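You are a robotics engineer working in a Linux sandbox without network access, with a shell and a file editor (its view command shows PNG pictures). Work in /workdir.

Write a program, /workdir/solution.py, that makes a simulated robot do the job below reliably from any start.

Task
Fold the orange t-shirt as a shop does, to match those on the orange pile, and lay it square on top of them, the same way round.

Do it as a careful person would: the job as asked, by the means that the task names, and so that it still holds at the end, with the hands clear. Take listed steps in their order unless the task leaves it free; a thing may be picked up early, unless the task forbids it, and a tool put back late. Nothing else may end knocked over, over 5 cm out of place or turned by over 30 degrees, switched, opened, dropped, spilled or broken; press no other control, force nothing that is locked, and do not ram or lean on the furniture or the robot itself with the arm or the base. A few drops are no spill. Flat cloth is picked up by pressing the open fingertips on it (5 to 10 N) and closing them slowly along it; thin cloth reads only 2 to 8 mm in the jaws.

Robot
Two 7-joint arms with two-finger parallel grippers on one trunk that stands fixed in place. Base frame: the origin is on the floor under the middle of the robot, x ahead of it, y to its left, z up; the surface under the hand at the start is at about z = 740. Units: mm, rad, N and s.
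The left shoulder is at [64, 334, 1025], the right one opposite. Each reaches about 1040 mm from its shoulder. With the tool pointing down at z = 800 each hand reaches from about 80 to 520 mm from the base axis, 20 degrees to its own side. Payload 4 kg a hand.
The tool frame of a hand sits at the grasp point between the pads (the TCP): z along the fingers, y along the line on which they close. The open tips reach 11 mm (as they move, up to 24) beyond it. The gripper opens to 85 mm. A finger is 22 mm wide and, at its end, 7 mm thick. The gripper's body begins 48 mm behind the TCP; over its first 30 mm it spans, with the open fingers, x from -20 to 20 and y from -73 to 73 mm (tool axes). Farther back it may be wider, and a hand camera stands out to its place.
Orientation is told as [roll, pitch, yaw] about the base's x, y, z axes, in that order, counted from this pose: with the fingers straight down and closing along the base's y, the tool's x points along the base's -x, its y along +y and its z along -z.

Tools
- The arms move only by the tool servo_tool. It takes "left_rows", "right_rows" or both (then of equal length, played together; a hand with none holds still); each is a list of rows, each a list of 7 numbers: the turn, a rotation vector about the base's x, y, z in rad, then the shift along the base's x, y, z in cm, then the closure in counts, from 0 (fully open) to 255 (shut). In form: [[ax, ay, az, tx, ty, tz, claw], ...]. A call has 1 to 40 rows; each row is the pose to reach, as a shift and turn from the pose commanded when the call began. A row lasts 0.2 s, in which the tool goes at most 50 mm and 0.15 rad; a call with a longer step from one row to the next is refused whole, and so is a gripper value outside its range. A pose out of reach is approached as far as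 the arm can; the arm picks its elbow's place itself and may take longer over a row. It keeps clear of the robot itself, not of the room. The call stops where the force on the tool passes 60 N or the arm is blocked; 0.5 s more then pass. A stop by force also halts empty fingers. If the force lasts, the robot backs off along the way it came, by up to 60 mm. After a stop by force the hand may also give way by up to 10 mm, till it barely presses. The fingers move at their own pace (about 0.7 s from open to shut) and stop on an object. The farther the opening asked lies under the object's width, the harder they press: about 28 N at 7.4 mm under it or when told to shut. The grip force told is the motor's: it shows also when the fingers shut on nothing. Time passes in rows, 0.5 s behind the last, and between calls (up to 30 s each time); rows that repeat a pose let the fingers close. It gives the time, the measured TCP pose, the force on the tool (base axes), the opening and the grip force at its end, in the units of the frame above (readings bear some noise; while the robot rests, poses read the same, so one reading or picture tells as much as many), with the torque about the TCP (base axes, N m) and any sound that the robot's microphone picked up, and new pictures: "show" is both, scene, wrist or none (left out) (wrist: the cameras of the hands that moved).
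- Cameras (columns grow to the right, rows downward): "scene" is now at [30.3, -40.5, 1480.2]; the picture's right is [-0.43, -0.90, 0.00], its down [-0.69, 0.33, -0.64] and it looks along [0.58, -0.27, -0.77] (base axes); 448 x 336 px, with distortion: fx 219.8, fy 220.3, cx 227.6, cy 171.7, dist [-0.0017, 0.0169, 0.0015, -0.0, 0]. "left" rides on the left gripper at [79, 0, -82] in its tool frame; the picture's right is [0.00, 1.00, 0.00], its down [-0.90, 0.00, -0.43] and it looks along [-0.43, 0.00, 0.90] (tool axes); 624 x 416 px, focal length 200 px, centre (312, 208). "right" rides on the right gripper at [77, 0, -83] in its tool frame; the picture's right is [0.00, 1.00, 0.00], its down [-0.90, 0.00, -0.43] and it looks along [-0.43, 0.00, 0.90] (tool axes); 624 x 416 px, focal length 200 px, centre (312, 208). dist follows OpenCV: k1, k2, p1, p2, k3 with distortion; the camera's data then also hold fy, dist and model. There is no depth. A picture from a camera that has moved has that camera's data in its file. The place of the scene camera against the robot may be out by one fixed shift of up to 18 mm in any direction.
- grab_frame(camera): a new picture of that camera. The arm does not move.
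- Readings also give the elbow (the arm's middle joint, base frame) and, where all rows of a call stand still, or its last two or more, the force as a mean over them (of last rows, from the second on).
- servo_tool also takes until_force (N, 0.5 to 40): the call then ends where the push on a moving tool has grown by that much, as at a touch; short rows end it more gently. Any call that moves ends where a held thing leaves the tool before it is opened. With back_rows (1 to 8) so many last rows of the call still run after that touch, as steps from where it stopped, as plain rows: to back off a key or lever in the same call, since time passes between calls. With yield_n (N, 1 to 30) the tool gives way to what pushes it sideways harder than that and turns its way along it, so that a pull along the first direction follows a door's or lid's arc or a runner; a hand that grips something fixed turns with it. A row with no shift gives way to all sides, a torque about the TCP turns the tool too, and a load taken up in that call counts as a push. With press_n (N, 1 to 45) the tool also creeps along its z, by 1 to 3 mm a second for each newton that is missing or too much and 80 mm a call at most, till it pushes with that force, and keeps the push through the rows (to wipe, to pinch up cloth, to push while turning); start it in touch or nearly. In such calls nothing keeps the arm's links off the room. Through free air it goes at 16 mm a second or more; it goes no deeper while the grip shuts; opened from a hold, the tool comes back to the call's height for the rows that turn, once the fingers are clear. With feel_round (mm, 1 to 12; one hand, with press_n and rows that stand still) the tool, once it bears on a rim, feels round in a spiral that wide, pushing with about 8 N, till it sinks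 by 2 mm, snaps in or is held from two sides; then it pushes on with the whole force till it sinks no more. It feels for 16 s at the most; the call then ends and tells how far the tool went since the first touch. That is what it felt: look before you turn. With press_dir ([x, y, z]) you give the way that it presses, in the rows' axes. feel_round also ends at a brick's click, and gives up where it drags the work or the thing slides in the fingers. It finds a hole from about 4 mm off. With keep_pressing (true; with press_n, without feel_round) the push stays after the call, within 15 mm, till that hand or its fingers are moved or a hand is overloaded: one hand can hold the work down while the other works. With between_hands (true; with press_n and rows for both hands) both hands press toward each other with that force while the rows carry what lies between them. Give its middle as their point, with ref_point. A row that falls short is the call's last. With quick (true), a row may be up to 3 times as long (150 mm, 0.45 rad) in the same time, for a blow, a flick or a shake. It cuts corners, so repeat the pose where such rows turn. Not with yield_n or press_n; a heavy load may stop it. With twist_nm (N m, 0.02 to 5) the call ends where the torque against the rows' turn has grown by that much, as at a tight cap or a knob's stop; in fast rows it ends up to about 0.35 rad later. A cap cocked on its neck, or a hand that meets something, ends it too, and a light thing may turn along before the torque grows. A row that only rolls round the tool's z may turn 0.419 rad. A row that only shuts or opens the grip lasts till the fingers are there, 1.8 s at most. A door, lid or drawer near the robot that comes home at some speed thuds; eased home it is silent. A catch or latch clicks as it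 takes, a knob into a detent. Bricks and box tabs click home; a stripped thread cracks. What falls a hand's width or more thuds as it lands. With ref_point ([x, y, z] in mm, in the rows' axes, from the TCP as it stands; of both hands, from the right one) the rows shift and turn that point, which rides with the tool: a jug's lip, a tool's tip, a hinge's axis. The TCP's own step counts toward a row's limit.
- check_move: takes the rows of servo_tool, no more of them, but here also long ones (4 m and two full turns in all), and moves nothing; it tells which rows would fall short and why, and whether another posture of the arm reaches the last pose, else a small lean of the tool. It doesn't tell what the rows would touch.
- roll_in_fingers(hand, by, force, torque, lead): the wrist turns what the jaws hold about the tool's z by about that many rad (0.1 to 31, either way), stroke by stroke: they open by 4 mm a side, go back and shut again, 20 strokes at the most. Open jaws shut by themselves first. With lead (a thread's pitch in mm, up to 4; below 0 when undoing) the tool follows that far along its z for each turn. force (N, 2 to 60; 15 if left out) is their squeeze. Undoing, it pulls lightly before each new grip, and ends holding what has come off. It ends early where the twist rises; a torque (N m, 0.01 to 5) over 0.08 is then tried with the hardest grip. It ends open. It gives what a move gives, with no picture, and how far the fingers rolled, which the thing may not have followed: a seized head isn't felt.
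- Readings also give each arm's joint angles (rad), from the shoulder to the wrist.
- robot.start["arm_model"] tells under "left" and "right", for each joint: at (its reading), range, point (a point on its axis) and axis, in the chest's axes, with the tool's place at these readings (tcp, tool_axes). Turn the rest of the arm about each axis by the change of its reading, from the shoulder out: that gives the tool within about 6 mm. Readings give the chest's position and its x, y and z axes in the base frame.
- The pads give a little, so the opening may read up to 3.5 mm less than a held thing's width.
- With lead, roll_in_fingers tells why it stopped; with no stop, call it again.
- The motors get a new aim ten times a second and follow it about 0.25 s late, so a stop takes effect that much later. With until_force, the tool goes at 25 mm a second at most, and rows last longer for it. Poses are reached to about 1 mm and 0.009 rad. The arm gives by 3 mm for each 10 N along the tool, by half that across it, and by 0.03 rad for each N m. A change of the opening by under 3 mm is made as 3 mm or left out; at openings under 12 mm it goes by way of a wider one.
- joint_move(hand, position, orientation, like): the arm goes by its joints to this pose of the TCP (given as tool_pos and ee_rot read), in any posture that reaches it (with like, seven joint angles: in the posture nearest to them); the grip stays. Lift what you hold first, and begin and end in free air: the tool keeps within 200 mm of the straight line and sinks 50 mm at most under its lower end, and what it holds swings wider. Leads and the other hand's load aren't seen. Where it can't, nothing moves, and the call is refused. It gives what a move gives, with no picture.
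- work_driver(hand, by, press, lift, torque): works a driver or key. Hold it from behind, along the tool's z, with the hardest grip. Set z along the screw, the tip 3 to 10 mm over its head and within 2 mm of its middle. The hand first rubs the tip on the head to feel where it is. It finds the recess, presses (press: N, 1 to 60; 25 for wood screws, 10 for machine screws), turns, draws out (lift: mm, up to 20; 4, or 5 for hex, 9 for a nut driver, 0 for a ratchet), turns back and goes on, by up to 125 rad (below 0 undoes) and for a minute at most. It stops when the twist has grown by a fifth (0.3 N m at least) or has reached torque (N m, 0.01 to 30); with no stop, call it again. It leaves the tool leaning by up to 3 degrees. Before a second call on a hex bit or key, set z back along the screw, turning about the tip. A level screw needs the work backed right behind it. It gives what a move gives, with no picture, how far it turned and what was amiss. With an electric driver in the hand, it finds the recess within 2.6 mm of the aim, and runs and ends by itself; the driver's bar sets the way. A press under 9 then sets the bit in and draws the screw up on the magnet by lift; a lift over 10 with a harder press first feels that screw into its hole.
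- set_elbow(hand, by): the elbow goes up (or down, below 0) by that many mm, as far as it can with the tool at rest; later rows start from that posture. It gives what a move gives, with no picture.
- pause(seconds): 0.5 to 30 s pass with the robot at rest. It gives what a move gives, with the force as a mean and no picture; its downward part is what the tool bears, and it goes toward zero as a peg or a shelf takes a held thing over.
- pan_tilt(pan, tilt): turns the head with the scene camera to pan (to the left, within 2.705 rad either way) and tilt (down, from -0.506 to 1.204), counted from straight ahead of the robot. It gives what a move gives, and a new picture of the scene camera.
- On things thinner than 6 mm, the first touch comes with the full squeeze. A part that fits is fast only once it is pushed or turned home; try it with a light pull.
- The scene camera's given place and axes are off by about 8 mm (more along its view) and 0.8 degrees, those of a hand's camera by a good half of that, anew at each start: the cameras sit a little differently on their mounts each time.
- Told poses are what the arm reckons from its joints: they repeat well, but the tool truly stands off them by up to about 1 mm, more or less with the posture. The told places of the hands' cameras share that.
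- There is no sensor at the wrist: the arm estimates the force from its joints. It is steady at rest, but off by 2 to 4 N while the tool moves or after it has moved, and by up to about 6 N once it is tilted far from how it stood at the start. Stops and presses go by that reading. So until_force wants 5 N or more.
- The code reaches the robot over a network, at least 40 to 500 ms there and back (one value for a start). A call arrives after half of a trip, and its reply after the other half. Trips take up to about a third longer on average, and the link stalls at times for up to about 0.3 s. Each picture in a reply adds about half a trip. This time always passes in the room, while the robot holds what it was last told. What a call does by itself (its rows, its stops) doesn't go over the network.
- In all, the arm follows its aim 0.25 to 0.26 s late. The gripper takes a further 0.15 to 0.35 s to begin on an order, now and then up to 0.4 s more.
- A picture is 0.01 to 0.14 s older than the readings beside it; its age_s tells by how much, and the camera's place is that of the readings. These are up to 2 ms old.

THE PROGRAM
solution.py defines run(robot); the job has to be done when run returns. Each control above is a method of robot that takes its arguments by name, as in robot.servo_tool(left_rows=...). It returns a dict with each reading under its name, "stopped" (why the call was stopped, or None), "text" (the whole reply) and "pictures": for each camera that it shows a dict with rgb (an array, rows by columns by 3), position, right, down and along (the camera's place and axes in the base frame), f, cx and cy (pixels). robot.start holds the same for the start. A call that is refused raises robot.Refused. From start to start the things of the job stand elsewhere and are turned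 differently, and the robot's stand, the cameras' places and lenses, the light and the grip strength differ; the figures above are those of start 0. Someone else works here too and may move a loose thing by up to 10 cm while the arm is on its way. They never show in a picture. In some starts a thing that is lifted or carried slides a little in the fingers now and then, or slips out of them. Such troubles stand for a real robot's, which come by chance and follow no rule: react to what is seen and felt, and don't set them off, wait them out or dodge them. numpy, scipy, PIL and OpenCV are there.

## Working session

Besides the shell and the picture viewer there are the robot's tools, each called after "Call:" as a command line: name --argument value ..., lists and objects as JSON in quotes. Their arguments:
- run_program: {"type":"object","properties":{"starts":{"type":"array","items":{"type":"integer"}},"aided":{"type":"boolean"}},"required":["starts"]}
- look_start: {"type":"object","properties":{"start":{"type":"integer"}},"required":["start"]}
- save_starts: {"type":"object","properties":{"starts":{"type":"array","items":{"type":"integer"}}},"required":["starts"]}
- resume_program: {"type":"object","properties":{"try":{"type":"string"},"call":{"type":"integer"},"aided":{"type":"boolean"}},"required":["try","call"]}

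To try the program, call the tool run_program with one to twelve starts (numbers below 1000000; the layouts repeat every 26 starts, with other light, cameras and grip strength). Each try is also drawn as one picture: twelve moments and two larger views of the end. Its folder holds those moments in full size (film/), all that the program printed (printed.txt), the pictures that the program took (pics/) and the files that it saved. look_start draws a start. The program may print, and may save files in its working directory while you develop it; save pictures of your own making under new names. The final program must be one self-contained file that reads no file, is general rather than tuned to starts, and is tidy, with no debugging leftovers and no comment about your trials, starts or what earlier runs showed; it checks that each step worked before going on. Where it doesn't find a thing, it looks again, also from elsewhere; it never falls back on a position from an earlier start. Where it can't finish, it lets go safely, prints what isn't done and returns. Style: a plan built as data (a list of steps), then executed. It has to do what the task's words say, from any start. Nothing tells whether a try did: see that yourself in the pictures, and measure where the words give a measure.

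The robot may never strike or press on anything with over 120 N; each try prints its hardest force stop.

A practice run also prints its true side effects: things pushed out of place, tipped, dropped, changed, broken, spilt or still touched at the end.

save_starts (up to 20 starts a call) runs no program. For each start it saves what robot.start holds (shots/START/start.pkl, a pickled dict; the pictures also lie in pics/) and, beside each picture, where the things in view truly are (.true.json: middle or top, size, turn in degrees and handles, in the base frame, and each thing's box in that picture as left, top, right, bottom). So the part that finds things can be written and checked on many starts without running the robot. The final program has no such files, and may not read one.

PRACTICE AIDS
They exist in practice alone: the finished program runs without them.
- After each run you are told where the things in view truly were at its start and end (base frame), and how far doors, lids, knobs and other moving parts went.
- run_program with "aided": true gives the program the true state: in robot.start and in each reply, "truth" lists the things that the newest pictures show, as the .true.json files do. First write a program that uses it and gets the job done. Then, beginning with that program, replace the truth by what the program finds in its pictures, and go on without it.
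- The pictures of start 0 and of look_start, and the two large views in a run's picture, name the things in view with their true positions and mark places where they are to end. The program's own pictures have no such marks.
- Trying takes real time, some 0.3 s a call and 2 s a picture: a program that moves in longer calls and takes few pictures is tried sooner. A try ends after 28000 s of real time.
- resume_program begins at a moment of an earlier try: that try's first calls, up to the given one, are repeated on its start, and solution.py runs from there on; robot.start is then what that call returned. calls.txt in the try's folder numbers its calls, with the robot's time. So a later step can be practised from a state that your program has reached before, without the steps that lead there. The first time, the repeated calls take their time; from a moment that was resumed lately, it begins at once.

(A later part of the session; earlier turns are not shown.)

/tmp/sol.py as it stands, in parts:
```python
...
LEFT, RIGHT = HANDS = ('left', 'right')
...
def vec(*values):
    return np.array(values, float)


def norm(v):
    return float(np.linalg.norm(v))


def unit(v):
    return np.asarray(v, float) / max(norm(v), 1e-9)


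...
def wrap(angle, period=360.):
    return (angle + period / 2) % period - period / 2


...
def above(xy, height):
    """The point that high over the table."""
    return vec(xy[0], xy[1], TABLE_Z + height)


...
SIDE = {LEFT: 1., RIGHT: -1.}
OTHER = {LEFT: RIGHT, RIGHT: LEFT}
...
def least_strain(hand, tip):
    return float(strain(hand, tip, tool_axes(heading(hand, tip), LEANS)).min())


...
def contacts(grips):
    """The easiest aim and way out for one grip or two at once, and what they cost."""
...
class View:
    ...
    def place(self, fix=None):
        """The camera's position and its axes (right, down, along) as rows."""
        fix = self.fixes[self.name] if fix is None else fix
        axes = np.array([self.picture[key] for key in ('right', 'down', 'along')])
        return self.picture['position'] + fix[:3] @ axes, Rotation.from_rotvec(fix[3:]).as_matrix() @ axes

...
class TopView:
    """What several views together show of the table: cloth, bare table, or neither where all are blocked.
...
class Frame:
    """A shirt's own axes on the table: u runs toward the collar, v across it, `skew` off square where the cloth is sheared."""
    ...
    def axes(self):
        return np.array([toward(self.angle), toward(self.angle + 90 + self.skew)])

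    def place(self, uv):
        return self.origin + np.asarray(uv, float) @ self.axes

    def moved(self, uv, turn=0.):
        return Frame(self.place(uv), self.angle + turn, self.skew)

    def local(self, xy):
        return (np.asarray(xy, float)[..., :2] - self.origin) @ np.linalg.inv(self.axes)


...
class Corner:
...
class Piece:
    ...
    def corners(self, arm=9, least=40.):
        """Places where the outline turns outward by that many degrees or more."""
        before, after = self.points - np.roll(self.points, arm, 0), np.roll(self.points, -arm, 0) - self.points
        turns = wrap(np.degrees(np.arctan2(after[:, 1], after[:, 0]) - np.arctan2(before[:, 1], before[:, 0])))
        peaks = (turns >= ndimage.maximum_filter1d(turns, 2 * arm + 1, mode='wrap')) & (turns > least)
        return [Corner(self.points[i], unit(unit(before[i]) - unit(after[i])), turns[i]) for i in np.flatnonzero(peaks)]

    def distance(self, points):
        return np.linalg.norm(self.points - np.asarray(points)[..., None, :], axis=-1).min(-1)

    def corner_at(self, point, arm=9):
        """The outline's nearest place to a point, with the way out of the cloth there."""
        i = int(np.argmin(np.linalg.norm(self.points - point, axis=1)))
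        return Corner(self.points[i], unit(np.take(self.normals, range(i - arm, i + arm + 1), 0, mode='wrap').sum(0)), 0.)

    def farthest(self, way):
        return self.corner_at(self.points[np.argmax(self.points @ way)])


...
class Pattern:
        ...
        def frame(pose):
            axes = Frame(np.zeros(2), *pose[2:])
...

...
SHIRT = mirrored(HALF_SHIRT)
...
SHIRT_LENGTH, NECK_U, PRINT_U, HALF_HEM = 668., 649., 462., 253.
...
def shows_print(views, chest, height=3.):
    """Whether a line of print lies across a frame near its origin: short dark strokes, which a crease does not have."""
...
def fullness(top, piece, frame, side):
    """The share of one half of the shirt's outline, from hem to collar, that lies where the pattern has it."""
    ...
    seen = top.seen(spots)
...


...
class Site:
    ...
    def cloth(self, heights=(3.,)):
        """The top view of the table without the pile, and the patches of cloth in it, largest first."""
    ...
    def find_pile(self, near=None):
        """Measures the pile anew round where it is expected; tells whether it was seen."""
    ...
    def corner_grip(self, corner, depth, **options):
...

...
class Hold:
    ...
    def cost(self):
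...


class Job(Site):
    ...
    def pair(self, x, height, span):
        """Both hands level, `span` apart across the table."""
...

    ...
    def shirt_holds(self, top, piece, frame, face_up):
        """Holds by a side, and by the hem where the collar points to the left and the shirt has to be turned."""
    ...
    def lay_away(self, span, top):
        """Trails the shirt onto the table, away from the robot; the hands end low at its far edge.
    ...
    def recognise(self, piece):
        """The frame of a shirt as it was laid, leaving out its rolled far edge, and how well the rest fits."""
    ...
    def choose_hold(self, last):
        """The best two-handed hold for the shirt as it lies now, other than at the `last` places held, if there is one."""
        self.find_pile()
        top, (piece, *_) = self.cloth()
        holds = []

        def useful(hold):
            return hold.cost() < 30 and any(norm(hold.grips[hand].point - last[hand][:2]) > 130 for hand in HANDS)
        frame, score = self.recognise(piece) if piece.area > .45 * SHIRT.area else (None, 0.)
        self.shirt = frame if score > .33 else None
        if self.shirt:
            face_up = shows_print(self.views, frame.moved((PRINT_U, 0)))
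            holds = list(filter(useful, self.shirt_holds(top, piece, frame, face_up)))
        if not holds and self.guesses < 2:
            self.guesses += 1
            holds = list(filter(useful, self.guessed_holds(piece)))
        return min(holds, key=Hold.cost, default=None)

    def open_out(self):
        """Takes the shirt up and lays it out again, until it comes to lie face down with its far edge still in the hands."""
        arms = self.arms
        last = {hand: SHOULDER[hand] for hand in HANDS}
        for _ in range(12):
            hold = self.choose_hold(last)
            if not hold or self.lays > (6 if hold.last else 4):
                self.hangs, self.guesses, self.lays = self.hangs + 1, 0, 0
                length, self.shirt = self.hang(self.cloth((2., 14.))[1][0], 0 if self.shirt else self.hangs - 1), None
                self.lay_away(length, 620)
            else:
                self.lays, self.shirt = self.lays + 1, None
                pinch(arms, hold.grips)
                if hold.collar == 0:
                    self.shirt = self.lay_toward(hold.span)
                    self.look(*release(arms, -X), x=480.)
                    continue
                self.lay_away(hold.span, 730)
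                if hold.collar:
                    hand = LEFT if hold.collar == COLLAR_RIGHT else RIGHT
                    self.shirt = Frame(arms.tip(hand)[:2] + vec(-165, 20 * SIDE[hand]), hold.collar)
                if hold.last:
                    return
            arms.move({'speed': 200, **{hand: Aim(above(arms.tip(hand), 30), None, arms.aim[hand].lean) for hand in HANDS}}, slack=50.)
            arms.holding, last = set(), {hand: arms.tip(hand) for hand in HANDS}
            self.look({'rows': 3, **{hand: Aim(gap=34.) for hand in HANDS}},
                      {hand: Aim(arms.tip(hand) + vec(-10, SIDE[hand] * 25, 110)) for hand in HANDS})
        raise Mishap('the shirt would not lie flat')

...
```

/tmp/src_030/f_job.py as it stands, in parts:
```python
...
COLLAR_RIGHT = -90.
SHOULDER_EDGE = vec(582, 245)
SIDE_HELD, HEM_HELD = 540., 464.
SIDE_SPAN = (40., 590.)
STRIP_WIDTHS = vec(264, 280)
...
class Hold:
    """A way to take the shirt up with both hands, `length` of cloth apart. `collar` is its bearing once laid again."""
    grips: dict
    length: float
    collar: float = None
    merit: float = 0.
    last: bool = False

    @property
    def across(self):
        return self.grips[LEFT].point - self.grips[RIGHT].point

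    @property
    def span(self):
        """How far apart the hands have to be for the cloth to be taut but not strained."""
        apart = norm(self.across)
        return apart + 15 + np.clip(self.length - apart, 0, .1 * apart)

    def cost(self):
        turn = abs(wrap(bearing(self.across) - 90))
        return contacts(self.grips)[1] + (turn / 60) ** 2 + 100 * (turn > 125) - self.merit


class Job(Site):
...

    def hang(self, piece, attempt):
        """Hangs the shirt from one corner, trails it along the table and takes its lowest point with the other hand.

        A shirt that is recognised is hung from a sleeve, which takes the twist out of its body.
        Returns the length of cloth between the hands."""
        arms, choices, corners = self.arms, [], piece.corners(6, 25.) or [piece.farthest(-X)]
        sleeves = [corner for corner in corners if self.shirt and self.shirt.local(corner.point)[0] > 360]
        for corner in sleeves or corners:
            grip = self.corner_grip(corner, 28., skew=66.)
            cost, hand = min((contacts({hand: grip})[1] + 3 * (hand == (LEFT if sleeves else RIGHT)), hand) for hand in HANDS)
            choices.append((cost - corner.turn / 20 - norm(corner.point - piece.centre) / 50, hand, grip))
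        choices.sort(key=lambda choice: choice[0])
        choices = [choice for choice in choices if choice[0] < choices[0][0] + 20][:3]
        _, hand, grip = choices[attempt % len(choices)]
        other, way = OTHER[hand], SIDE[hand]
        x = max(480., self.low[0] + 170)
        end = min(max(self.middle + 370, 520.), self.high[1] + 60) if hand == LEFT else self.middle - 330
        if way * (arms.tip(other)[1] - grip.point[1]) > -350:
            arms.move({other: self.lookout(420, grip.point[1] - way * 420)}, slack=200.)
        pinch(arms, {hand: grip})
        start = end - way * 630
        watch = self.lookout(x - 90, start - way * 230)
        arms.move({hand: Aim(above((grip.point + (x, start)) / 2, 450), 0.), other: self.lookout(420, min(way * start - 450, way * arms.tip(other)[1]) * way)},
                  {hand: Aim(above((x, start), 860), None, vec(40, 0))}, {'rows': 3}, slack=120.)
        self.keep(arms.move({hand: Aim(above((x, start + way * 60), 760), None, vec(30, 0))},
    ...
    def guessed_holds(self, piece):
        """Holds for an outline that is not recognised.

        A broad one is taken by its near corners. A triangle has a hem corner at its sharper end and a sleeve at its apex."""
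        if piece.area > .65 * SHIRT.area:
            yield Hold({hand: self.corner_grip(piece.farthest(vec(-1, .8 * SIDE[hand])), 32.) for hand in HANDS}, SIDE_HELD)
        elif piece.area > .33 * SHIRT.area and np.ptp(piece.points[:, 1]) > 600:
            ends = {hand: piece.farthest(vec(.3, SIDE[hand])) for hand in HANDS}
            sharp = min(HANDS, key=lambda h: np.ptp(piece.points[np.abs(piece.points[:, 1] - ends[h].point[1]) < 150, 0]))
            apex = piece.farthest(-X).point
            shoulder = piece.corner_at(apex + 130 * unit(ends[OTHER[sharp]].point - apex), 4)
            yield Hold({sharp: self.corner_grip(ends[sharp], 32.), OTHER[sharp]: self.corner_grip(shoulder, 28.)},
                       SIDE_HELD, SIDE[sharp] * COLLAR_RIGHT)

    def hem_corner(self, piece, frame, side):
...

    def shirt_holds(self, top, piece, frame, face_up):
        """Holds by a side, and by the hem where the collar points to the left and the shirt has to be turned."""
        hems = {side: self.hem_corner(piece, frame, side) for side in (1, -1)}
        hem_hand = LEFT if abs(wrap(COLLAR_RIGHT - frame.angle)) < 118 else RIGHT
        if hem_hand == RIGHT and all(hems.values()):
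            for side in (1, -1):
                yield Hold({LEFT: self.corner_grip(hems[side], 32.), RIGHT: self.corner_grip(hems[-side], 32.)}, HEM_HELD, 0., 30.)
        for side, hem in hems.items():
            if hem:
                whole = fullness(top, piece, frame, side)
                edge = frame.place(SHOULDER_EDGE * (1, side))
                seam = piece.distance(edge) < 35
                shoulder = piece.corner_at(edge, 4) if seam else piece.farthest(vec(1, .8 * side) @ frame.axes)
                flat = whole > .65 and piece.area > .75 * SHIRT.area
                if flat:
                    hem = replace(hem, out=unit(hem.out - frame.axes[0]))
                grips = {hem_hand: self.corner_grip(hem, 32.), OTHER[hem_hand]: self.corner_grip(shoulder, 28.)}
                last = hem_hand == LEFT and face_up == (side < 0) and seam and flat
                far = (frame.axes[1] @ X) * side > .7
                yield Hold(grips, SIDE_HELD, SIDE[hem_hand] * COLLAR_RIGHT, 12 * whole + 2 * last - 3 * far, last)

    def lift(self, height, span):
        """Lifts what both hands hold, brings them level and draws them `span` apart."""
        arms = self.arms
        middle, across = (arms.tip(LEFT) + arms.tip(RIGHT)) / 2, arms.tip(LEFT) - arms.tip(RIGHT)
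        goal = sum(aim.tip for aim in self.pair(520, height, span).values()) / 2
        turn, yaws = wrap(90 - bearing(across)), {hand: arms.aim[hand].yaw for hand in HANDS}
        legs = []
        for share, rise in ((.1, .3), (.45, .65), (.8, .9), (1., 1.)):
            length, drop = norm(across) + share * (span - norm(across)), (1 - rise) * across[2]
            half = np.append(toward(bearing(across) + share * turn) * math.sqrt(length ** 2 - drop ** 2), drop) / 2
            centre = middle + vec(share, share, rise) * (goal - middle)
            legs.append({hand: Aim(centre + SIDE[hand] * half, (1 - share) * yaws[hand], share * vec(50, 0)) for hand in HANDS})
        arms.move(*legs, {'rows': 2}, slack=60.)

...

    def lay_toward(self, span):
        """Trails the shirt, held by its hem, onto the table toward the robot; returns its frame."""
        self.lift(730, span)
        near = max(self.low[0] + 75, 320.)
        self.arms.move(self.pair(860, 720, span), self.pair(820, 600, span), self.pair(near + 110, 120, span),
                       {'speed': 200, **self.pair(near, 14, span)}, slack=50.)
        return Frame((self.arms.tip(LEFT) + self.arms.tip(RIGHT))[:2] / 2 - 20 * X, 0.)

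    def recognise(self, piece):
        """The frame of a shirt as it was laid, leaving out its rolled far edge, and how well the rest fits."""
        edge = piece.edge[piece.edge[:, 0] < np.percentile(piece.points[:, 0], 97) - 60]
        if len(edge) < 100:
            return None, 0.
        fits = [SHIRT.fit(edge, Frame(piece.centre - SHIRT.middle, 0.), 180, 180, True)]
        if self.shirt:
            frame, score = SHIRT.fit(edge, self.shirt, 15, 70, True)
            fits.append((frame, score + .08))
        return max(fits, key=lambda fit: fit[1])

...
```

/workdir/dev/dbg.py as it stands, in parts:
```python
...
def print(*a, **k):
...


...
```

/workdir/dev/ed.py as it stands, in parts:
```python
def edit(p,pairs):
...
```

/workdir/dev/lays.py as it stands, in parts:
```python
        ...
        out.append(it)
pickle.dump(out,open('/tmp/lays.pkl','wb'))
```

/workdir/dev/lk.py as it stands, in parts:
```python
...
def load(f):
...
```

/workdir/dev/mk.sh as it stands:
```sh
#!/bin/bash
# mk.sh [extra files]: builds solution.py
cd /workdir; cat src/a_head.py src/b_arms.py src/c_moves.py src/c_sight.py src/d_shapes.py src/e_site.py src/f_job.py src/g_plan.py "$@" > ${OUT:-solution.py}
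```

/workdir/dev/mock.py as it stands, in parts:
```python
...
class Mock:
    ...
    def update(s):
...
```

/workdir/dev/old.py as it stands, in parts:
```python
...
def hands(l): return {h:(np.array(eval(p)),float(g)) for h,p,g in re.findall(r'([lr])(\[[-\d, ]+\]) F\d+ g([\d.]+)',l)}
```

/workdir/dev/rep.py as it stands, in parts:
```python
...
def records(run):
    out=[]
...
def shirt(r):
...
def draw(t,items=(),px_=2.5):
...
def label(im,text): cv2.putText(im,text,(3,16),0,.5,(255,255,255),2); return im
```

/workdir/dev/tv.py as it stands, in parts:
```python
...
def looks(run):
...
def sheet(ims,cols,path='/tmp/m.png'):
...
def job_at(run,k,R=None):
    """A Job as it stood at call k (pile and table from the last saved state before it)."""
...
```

View /tmp/m.png

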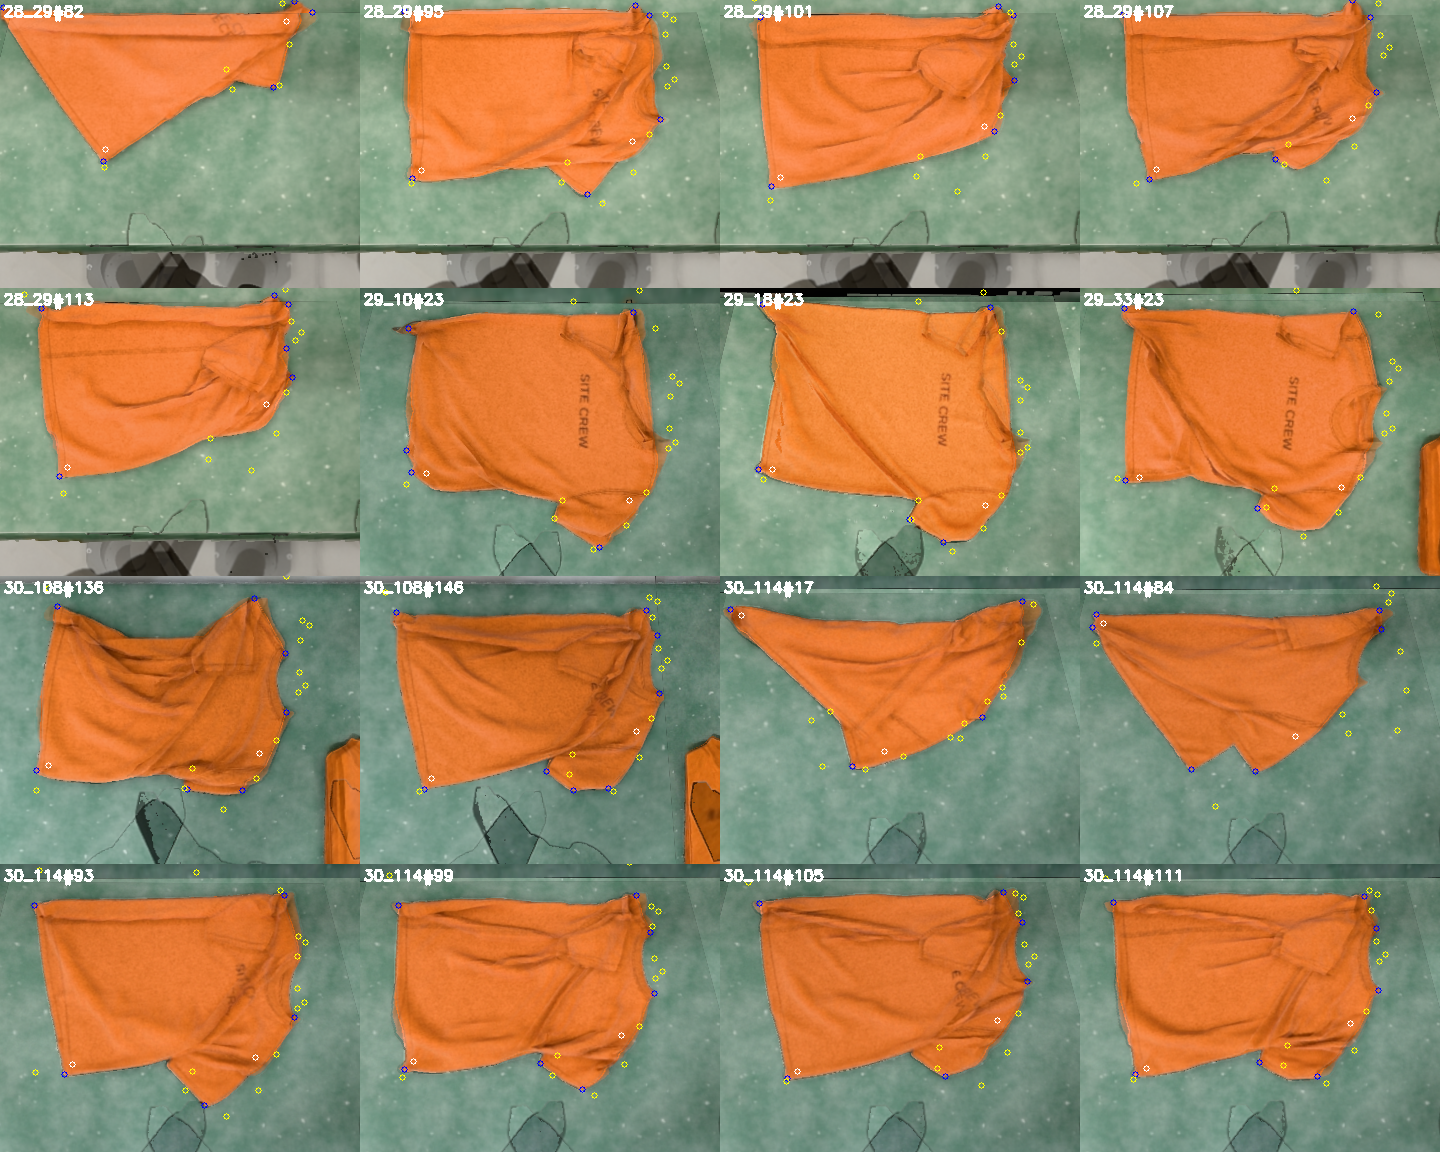

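```bash
cd /workdir; cat > /tmp/a3.py <<'E'
import sys; sys.path.insert(0,'/workdir/dev')
from tv import *
for run,k in (('030_start108',37),('030_start110',34),('030_start107',22),('030_start110',162)):
    ks=looks(run); k=min(ks,key=lambda x:abs(x-k)); j=job_at(run,k); j.find_pile(); t,(pc,*_)=j.cloth(); j.shirt=None; fr,s=j.recognise(pc)
    print(run,k,j.middle,j.low,j.high,round(s,2),[ (round(pc.distance(fr.place((0,sd*253))))) for sd in (1,-1)])
    for h in j.shirt_holds(t,pc,fr,False): print('  ',h.collar,{a:(g.point.round(),round(m.contacts({a:g})[1],1)) for a,g in h.grips.items()},round(h.cost(),1))
for y in (400,600,700,760,820,880):
    print(y,[round(m.contacts({'left':j.corner_grip(m.Corner(m.vec(x,y),m.unit(m.vec(.4,1)),90),32.)})[1]) for x in (820,850,880,910,940)],[round(m.least_strain('left',m.above((x,y-20),60)),1) for x in (820,850,880,910,940)])
E
python /tmp/a3.py; grep -E "lay_away" runs/030_start108/log.txt | cut -c1-110 | head -4
```

```text
030_start108 37 402.80942244760433 [ 177.5 -245. ] [ 977.5 1335. ] 0.77 [356, 1]
   -90.0 {'left': (array([882., 856.]), 35.3), 'right': (array([501., 486.]), 5.3)} 30.3
030_start110 34 257.08170852065297 [ 330. -390.] [1127.5 1192.5] 0.56 [84, 59]
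030_start107 23 100.0 [ 377.5 -937.5] [1175.  640.] 0.6 [76, 76]
030_start110 162 257.08170852065297 [ 330. -390.] [1127.5 1192.5] 0.49 [110, 102]
400 [0, 0, 0, 1, 1] [0.0, 0.0, 0.0, 0.0, 0.0]
600 [0, 1, 1, 1, 1] [0.0, 0.0, 0.0, 0.0, 0.0]
700 [1, 1, 1, 1, 3] [0.0, 0.0, 0.0, 0.0, 0.0]
760 [1, 1, 1, 2, 4] [0.0, 0.0, 0.0, 0.0, 0.2]
820 [1, 2, 2, 19, 54] [0.0, 0.0, 0.0, 0.0, 0.5]
880 [2, 7, 28, 57, 108] [0.0, 0.0, 0.1, 0.8, 2.5]
 34 [ 676| 98.0] lay_away/lift               l[500, 853, 1372] F5 g2.4 r[500, 121, 1374] F4 g3.5  
 35 [ 763|102.8] open_out/lay_away           l[858, 857, 860] F4 g2.4 r[860, 120, 863] F4 g3.5  pic
 48 [1247|141.0] lay_away/lift               l[500, 781, 1372] F4 g3.2 r[500, 120, 1373] F3 g2.9  
 49 [1351|145.8] open_out/lay_away           l[858, 785, 861] F4 g3.2 r[859, 120, 864] F4 g2.9  pic
```

```bash
cd /workdir; cat > /tmp/a4.py <<'E'
import sys; sys.path.insert(0,'/workdir/dev')
from tv import *
ims=[]
for run,k in (('030_start110',34),('030_start107',23),('030_start110',162),('030_start115',58),('030_start115',64),('030_start114',40),('030_start114',34),('030_start115',51)):
    R=records(run); k=min([x[0] for x in R if len(x[3].get('pictures') or ())==3],key=lambda x:abs(x-k)); j=job_at(run,k); j.find_pile(); t,(pc,*_)=j.cloth(); j.shirt=None; fr,s=j.recognise(pc)
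    t=m.TopView(j.views,(280,-400+j.middle-70),(1000,500+j.middle-70))
    items=[('ring',c.point,(255,0,0)) for c in pc.corners()]+([('ring',p,(0,255,255)) for p in fr.place(m.SHIRT.polygon)] if fr else [])
    ims.append(cv2.resize(label(draw(t,items),f'{run} {k}'),None,fx=1.3,fy=1.3))
sheet(ims,4)
E
python /tmp/a4.py; sed -n '/^ 51 /,/^ 66 /p' runs/030_start115/log.txt | cut -c1-120;  sed -n '/^ 34 /,/^ 42 /p' runs/030_start114/log.txt | cut -c1-120
```

```text
 51 [1542|165.2] fold_sleeve/look            l[545, 538, 1151] F3 g84.8 r[547, -23, 1151] F1 g84.8  pic
      . border [135, 137] 
== step 5 fold in the near side after call 51
 52 [1546|168.4] fold_near_side/pinch        l[501, 602, 840] F1 g50.0 r[480, 42, 840] F2 g47.5  
 53 [1588|171.6] fold_near_side/pinch        l[516, 582, 787] F2 g2.3 r[502, 50, 786] F1 g2.9  
 54 [1628|174.2] _run_code/fold_near_side    l[290, 578, 809] F3 g2.3 r[299, 27, 809] F2 g2.9  pic
      . fit (Fr(521,605,-86.9) 0.919) 
 55 [1665|176.4] _run_code/fold_near_side    l[486, 579, 796] F3 g2.3 r[472, 37, 796] F1 g2.9  pic
      . border [-146, -169] 
 56 [1698|178.3] fold_near_side/finish_flap  l[521, 581, 783] F1 g2.3 r[519, 39, 784] F1 g2.9  pic
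      . border [-125, -140] 
 57 [1755|183.6] finish_flap/look            l[367, 538, 1151] F1 g85.1 r[367, -23, 1150] F0 g85.1  pic
 58 [1757|186.2] look/settle                set_elbow r[367, -23, 1150] F1 g85.1  
      . border [129, 129] 
      . border [-127, -148] 
      . straight (Fr(522,605,-87.9) [255, 277]) 
      . border [5, 1] 
== step 6 fold the collar half over after call 58
 59 [1762|189.8] fold_length/pinch           l[421, -35, 840] F3 g56.3 r[670, -24, 840] F2 g56.3  
 60 [1803|193.0] fold_length/pinch           l[433, -8, 788] F2 g3.2 r[647, -7, 789] F1 g3.6  
 61 [1834|195.0] _run_code/fold_length       l[433, -170, 884] F2 g3.2 r[660, -172, 884] F1 g3.6  pic
      . border [-14, -10] 
      . border [145, 154] 
      . border [-100, -129] 
      . straight (Fr(553,413,-89.9) [244, 284]) 
 62 [1923|199.9] _run_code/fold_length       l[438, 429, 791] F2 g3.2 r[658, 408, 776] F2 g3.6  
 63 [1989|205.2] fold_length/look            l[396, 505, 1151] F3 g85.1 r[397, 102, 1150] F2 g85.1  pic
      . border [143, 130] 
      . border [-142, -125] 
      . straight (Fr(562,303,90.6) [285, 255]) 
      . border [-142, -162] 
setback: the folded shirt is not the size of those on the pile
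 64 [1992|206.8] _run_code/let_go            l[397, 505, 1151] F3 g85.1 r[397, 102, 1150] F2 g85.1  
 65 [1996|208.4] let_go/look                 l[537, 537, 1151] F3 g85.1 r[537, -24, 1150] F1 g85.1  pic
      . border [157, 186] 
      . border [-76, -136] 
      . straight (Fr(564,603,-89.5) [234, 321]) 
      . border [174, 121] 
setback: the sides are not folded in straight
== step 1 make room on the table after call 65
 66 [1999|209.7] make_room/look              l[537, 541, 1151] F2 g85.1 r[537, -21, 1150] F1 g85.1  pic
 34 [1456|144.4] fold_sleeve/look            l[532, 380, 1150] F1 g85.3 r[532, -180, 1151] F3 g85.3  pic
      . border [146, 135] 
== step 5 fold in the near side after call 34
 35 [1461|148.2] fold_near_side/pinch        l[472, 392, 839] F2 g50.4 r[470, -141, 841] F0 g48.4  
 36 [1497|151.5] fold_near_side/pinch        l[492, 376, 786] F3 g3.2 r[494, -138, 787] F2 g4.1  
 37 [1539|154.3] _run_code/fold_near_side    l[286, 374, 808] F3 g3.2 r[302, -156, 809] F2 g4.1  pic
      . fit (Fr(530,413,-87.8) 0.857) 
 38 [1589|157.4] _run_code/fold_near_side    l[527, 366, 795] F3 g3.2 r[471, -158, 796] F2 g4.1  pic
      . border [-130, -170] 
 39 [1630|159.8] fold_near_side/finish_flap  l[554, 367, 783] F2 g3.2 r[521, -155, 784] F2 g4.3  pic
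      . border [-119, -141] 
 40 [1700|165.3] finish_flap/look            l[377, 381, 1151] F2 g85.3 r[376, -180, 1151] F3 g85.3  pic
      . border [142, 129] 
      . border [-123, -147] 
      . straight (Fr(541,414,-89.8) [264, 275]) 
      . border [7, -10] 
setback: the shoulders are folded in too far
 41 [1702|167.5] _run_code/let_go            l[377, 380, 1150] F2 g85.3 r[377, -180, 1150] F3 g85.3  
 42 [1706|169.2] let_go/look                 l[537, 380, 1150] F2 g85.3 r[537, -180, 1151] F2 g85.3  pic
```

View /tmp/m.png

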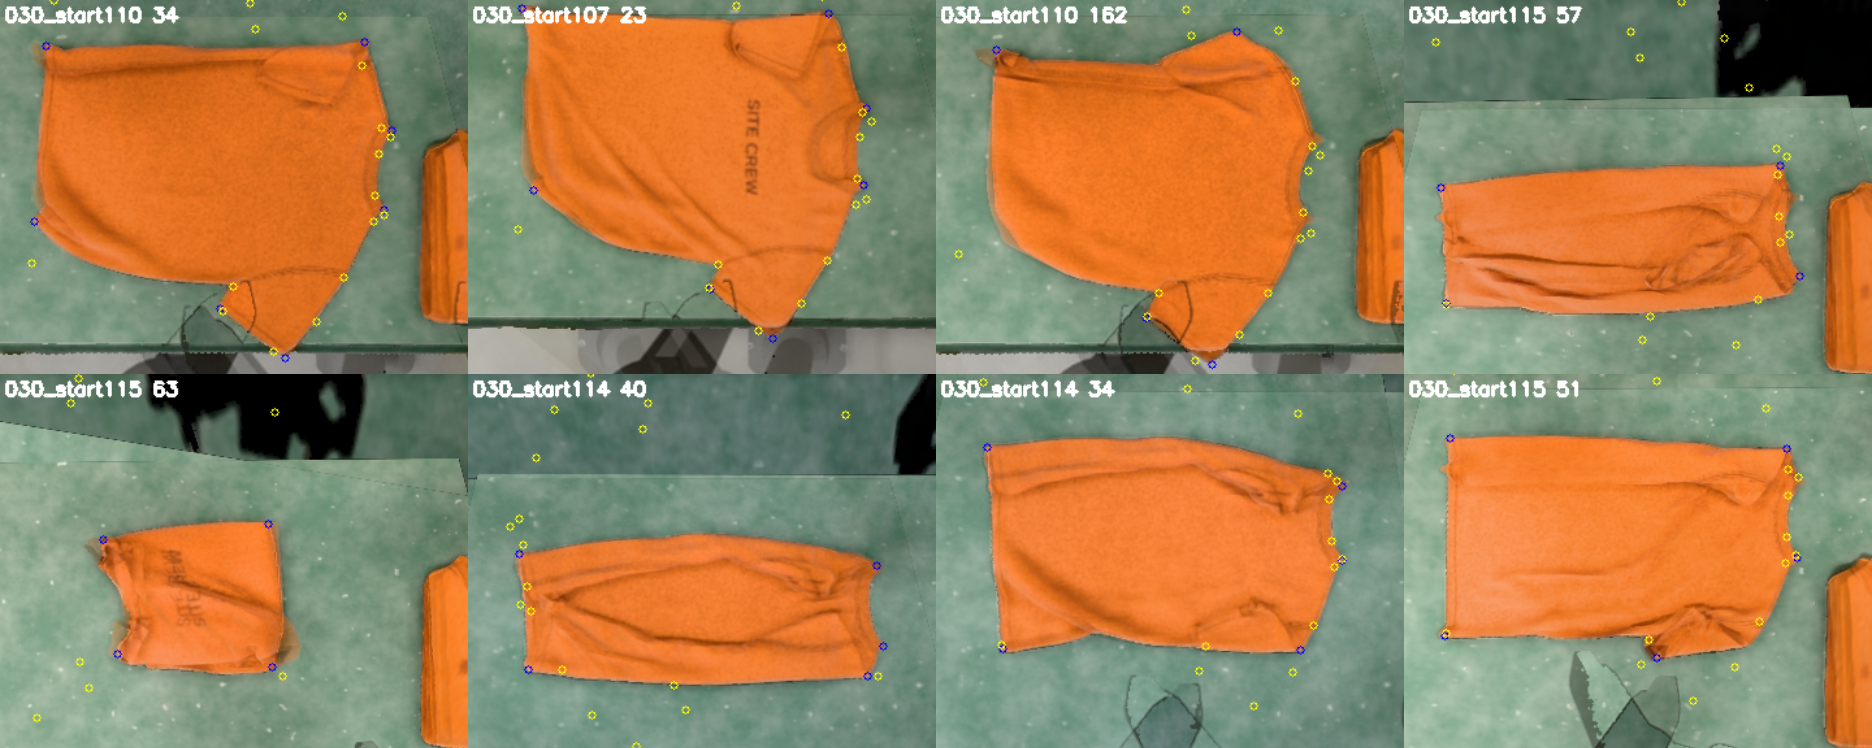

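```bash
cd /workdir; cat dev/ed.py; cat > /tmp/e1.py <<'E'
import sys; sys.path.insert(0,'/workdir/dev')
from ed import edit
edit('f_job',[
("SHOULDER_EDGE = vec(582, 245)\nSIDE_HELD, HEM_HELD = 540., 464.\n","SHOULDER_EDGE, SHOULDER_SEAM = vec(582, 245), 191.\nSIDE_HELD = 540.\n"),
('''    """A way to take the shirt up with both hands, `length` of cloth apart. `collar` is its bearing once laid again."""
    grips: dict
    length: float
''','''    """A way to take the shirt up by one side with both hands. `collar` is its bearing once it is laid again."""
    grips: dict
'''),
("np.clip(self.length - apart, 0, .1 * apart)","np.clip(SIDE_HELD - apart, 0, (.2 if self.last else .1) * apart)"),
(("    def hang(self, piece, attempt):","        choices.sort("),'''    def hang(self, piece, attempt):
        """Hangs the shirt from one corner, trails it along the table and takes its lowest point with the other hand.

        A shirt that is recognised is hung by its hem in the left hand or by a sleeve in the right, which turns its
        collar to the right. Returns the length of cloth between the hands."""
        arms, choices = self.arms, []
        for corner, hand in itertools.product(piece.corners(6, 25.) or [piece.farthest(-X)], HANDS):
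            grip, unwished = self.corner_grip(corner, 28., skew=66.), 3 * (hand == RIGHT)
            if self.shirt:
                u, v = self.shirt.local(corner.point)
                unwished = 30 * (not (u < 100 if hand == LEFT else u > 360 and abs(v) > 200))
            choices.append((contacts({hand: grip})[1] + unwished - corner.turn / 20 - norm(corner.point - piece.centre) / 50, hand, grip))
'''),
("if hand == LEFT else self.middle - 330","if hand == LEFT else min(self.middle - 330, -230.)"),
("for hand in HANDS}, SIDE_HELD)","for hand in HANDS})"),
("""self.corner_grip(shoulder, 28.)},
                       SIDE_HELD, SIDE[sharp] * COLLAR_RIGHT)""","""self.corner_grip(shoulder, 28.)}, SIDE[sharp] * COLLAR_RIGHT)"""),
(("    def shirt_holds(self","    def lift(self"),'''    def shoulder(self, piece, frame, side):
        """Where a sleeve's top edge begins. A pleat draws that out of place, so it is kept a seam's length from the collar."""
        spot = frame.place(SHOULDER_EDGE * (1, side))
        if piece.distance(spot) > 35:
            return None
        spot = piece.corner_at(spot).point
        tips = [frame.local(corner.point) * (1, side) for corner in piece.corners(4, 35.)]
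        tip = max((uv for uv in tips if uv[0] > 590 and 20 < uv[1] < 200), key=lambda uv: uv[1], default=None)
        if tip is not None and norm(frame.place(tip * (1, side)) - spot) < SHOULDER_SEAM - 20:
            outline = frame.local(piece.points) * (1, side)
            spot = piece.points[np.argmin(np.abs(np.linalg.norm(outline - tip, axis=1) - SHOULDER_SEAM) + 1000 * (outline[:, 1] < tip[1] + 60))]
        return piece.corner_at(spot, 4)

    def shirt_holds(self, top, piece, frame, face_up):
        """Holds by the hem and the shoulder of either side; none where the shirt lies open with its collar to the left."""
        hem_hand = LEFT if abs(wrap(COLLAR_RIGHT - frame.angle)) < 118 else RIGHT
        for side in (1, -1):
            hem, shoulder = self.hem_corner(piece, frame, side), self.shoulder(piece, frame, side)
            if hem and (hem_hand == LEFT or piece.area < .7 * SHIRT.area):
                whole = fullness(top, piece, frame, side)
                flat = whole > .65 and piece.area > .75 * SHIRT.area
                if flat:
                    hem = replace(hem, out=unit(hem.out - frame.axes[0]))
                grips = {hem_hand: self.corner_grip(hem, 32.),
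                         OTHER[hem_hand]: self.corner_grip(shoulder or piece.farthest(vec(1, .8 * side) @ frame.axes), 28.)}
                last = bool(face_up == (side < 0) and shoulder and flat)
                far = (frame.axes[1] @ X) * side > .7
                yield Hold(grips, SIDE[hem_hand] * COLLAR_RIGHT, 12 * whole + 2 * last - 3 * far, last)

'''),
(("    def lay_toward(self","    def recognise("),""),
])
E
python /tmp/e1.py; grep -n "def hang" -A16 src/f_job.py | head -30
```

```text
def edit(p,pairs):
    p='/workdir/src/'+p+'.py'; s=open(p).read()
    for a,b in pairs:
        if isinstance(a,tuple):
            i=s.index(a[0]); j=s.index(a[1],i) if a[1] else len(s); s=s[:i]+b+s[j:]
        else:
            assert a in s,(p,a); s=s.replace(a,b)
    open(p,'w').write(s)
153:    def hang(self, piece, attempt):
154-        """Hangs the shirt from one corner, trails it along the table and takes its lowest point with the other hand.
155-
156-        A shirt that is recognised is hung by its hem in the left hand or by a sleeve in the right, which turns its
157-        collar to the right. Returns the length of cloth between the hands."""
158-        arms, choices = self.arms, []
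159-        for corner, hand in itertools.product(piece.corners(6, 25.) or [piece.farthest(-X)], HANDS):
160-            grip, unwished = self.corner_grip(corner, 28., skew=66.), 3 * (hand == RIGHT)
161-            if self.shirt:
162-                u, v = self.shirt.local(corner.point)
163-                unwished = 30 * (not (u < 100 if hand == LEFT else u > 360 and abs(v) > 200))
164-            choices.append((contacts({hand: grip})[1] + unwished - corner.turn / 20 - norm(corner.point - piece.centre) / 50, hand, grip))
165-        choices.sort(key=lambda choice: choice[0])
166-        choices = [choice for choice in choices if choice[0] < choices[0][0] + 20][:3]
167-        _, hand, grip = choices[attempt % len(choices)]
168-        other, way = OTHER[hand], SIDE[hand]
169-        x = max(480., self.low[0] + 170)
```

```bash
cd /workdir; cat > /tmp/e2.py <<'E'
import sys; sys.path.insert(0,'/workdir/dev')
from ed import edit
edit('f_job',[
(("    def hang(self, piece, attempt):","        choices.sort("),'''    def hang(self, piece):
        """Hangs the shirt from one corner, trails it along the table and takes its lowest point with the other hand.

        A shirt that is recognised is hung by its hem in the left hand or by a sleeve in the right, which turns its
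        collar to the right. Hangs in a row try different corners. Returns the length of cloth between the hands."""
        arms, choices = self.arms, []
        for corner in piece.corners(6, 25.) or [piece.farthest(-X)]:
            grip, unwished = self.corner_grip(corner, 28., skew=66.), {LEFT: 0., RIGHT: 3.}
            if self.shirt:
                u, v = self.shirt.local(corner.point)
                unwished = {LEFT: 30. * (u > 100), RIGHT: 30. * (u < 360 or abs(v) < 200)}
            cost, hand = min((contacts({hand: grip})[1] + unwished[hand], hand) for hand in HANDS)
            choices.append((cost - corner.turn / 20 - norm(corner.point - piece.centre) / 50, hand, grip))
'''),
("        _, hand, grip = choices[attempt % len(choices)]\n","        _, hand, grip = choices[self.hangs % len(choices)]\n        self.hangs, self.guesses, self.lays = self.hangs + 1, 0, 0\n"),
(("    def shirt_holds(self","    def lift(self"),'''    def shirt_holds(self, top, piece, frame, hem_hand):
        """Holds by the hem and the shoulder of either side. The last one lays a flat shirt face down, collar to the right."""
        face_up = shows_print(self.views, frame.moved((PRINT_U, 0)))
        for side in (1, -1):
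            hem, shoulder = self.hem_corner(piece, frame, side), self.shoulder(piece, frame, side)
            if hem:
                whole = fullness(top, piece, frame, side)
                flat = whole > .65 and piece.area > .75 * SHIRT.area
                if flat:
                    hem = replace(hem, out=unit(hem.out - frame.axes[0]))
                grips = {hem_hand: self.corner_grip(hem, 32.),
                         OTHER[hem_hand]: self.corner_grip(shoulder or piece.farthest(vec(1, .8 * side) @ frame.axes), 28.)}
                last = hem_hand == LEFT and face_up == (side < 0) and shoulder is not None and flat
                far = (frame.axes[1] @ X) * side > .7
                yield Hold(grips, SIDE[hem_hand] * COLLAR_RIGHT, 12 * whole + 2 * last - 3 * far, last)

'''),
(("            face_up = shows_print(self.views, frame.moved((PRINT_U, 0)))\n            holds","        if not holds"),
'''            hem_hand = LEFT if abs(wrap(COLLAR_RIGHT - frame.angle)) < 118 else RIGHT
            if hem_hand == RIGHT and piece.area > .7 * SHIRT.area:
                return None
            holds = list(filter(useful, self.shirt_holds(top, piece, frame, hem_hand)))
'''),
('''other than at the `last` places held, if there is one."""''','''other than at the `last` places held.

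        There is none for a shirt that lies open with its collar to the left: that has to be hung anew."""'''),
("hold.cost() < 30","hold.cost() < 40"),
(("                self.hangs, self.guesses, self.lays = self.hangs + 1, 0, 0\n                length","                self.lay_away(length"),
"                length, self.shirt = self.hang(self.cloth((2., 14.))[1][0]), None\n"),
("self.lays, self.shirt = self.lays + 1, None","self.lays, self.hangs, self.shirt = self.lays + 1, 0, None"),
(("                if hold.collar == 0:","                self.lay_away(hold.span"),""),
])
E
python /tmp/e2.py; cat > /tmp/a5.py <<'E'
import sys; sys.path.insert(0,'/workdir/dev')
from tv import *
j=job_at('030_start108',37)
for x0,mid,hi in ((195,403,1335),(195,100,335),(245,100,585),(345,257,1192),(395,100,640),(295,330,1235)):
    j.low[0]=x0; j.middle=mid; j.high[1]=hi; o=[]
    for span in (555,680,740):
        for mg in (0,20):
            far=880+max(x0-330,0)
            while far>700 and max(m.least_strain(h,a.tip) for h,a in j.pair(far+mg,60,span).items())>.3: far-=10
            o.append(far)
    print(x0,mid,o)
D=pickle.load(open('/tmp/lays.pkl','rb')); ims=[]
for it in D:
    if not it['frame'] or it['score']<.3: continue
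    pc=object.__new__(m.Piece); pc.__dict__.update(it['piece']); fr=m.Frame(**it['frame']); g=it['grips'][1]; side=np.sign(fr.local(g)[1])
    s=j.shoulder(pc,fr,side); old=pc.corner_at(fr.place(m.SHOULDER_EDGE*(1,side)))
    if s and m.norm(s.point-old.point)>3:
        n='%s#%d'%(it['run'].replace('start','')[1:],it['k']); k=job_at(it['run'],it['k']); t=m.TopView(k.views,(280,-400+k.middle-70),(1000,500+k.middle-70))
        ims.append(label(draw(t,[('ring',old.point,(255,255,255)),('ring',s.point,(255,0,0))]),n+' %.0f>%.0f'%(100*it['before'],100*(it.get('after') or -1))))
print(len(ims),len(D)); sheet(ims,5)
E
python /tmp/a5.py
```

```text
195 403 [880, 880, 880, 880, 880, 870]
195 100 [880, 880, 880, 880, 880, 880]
245 100 [880, 880, 880, 880, 880, 880]
345 257 [895, 895, 895, 895, 895, 895]
395 100 [945, 945, 945, 945, 945, 945]
295 330 [880, 880, 880, 880, 880, 880]
27 130
```

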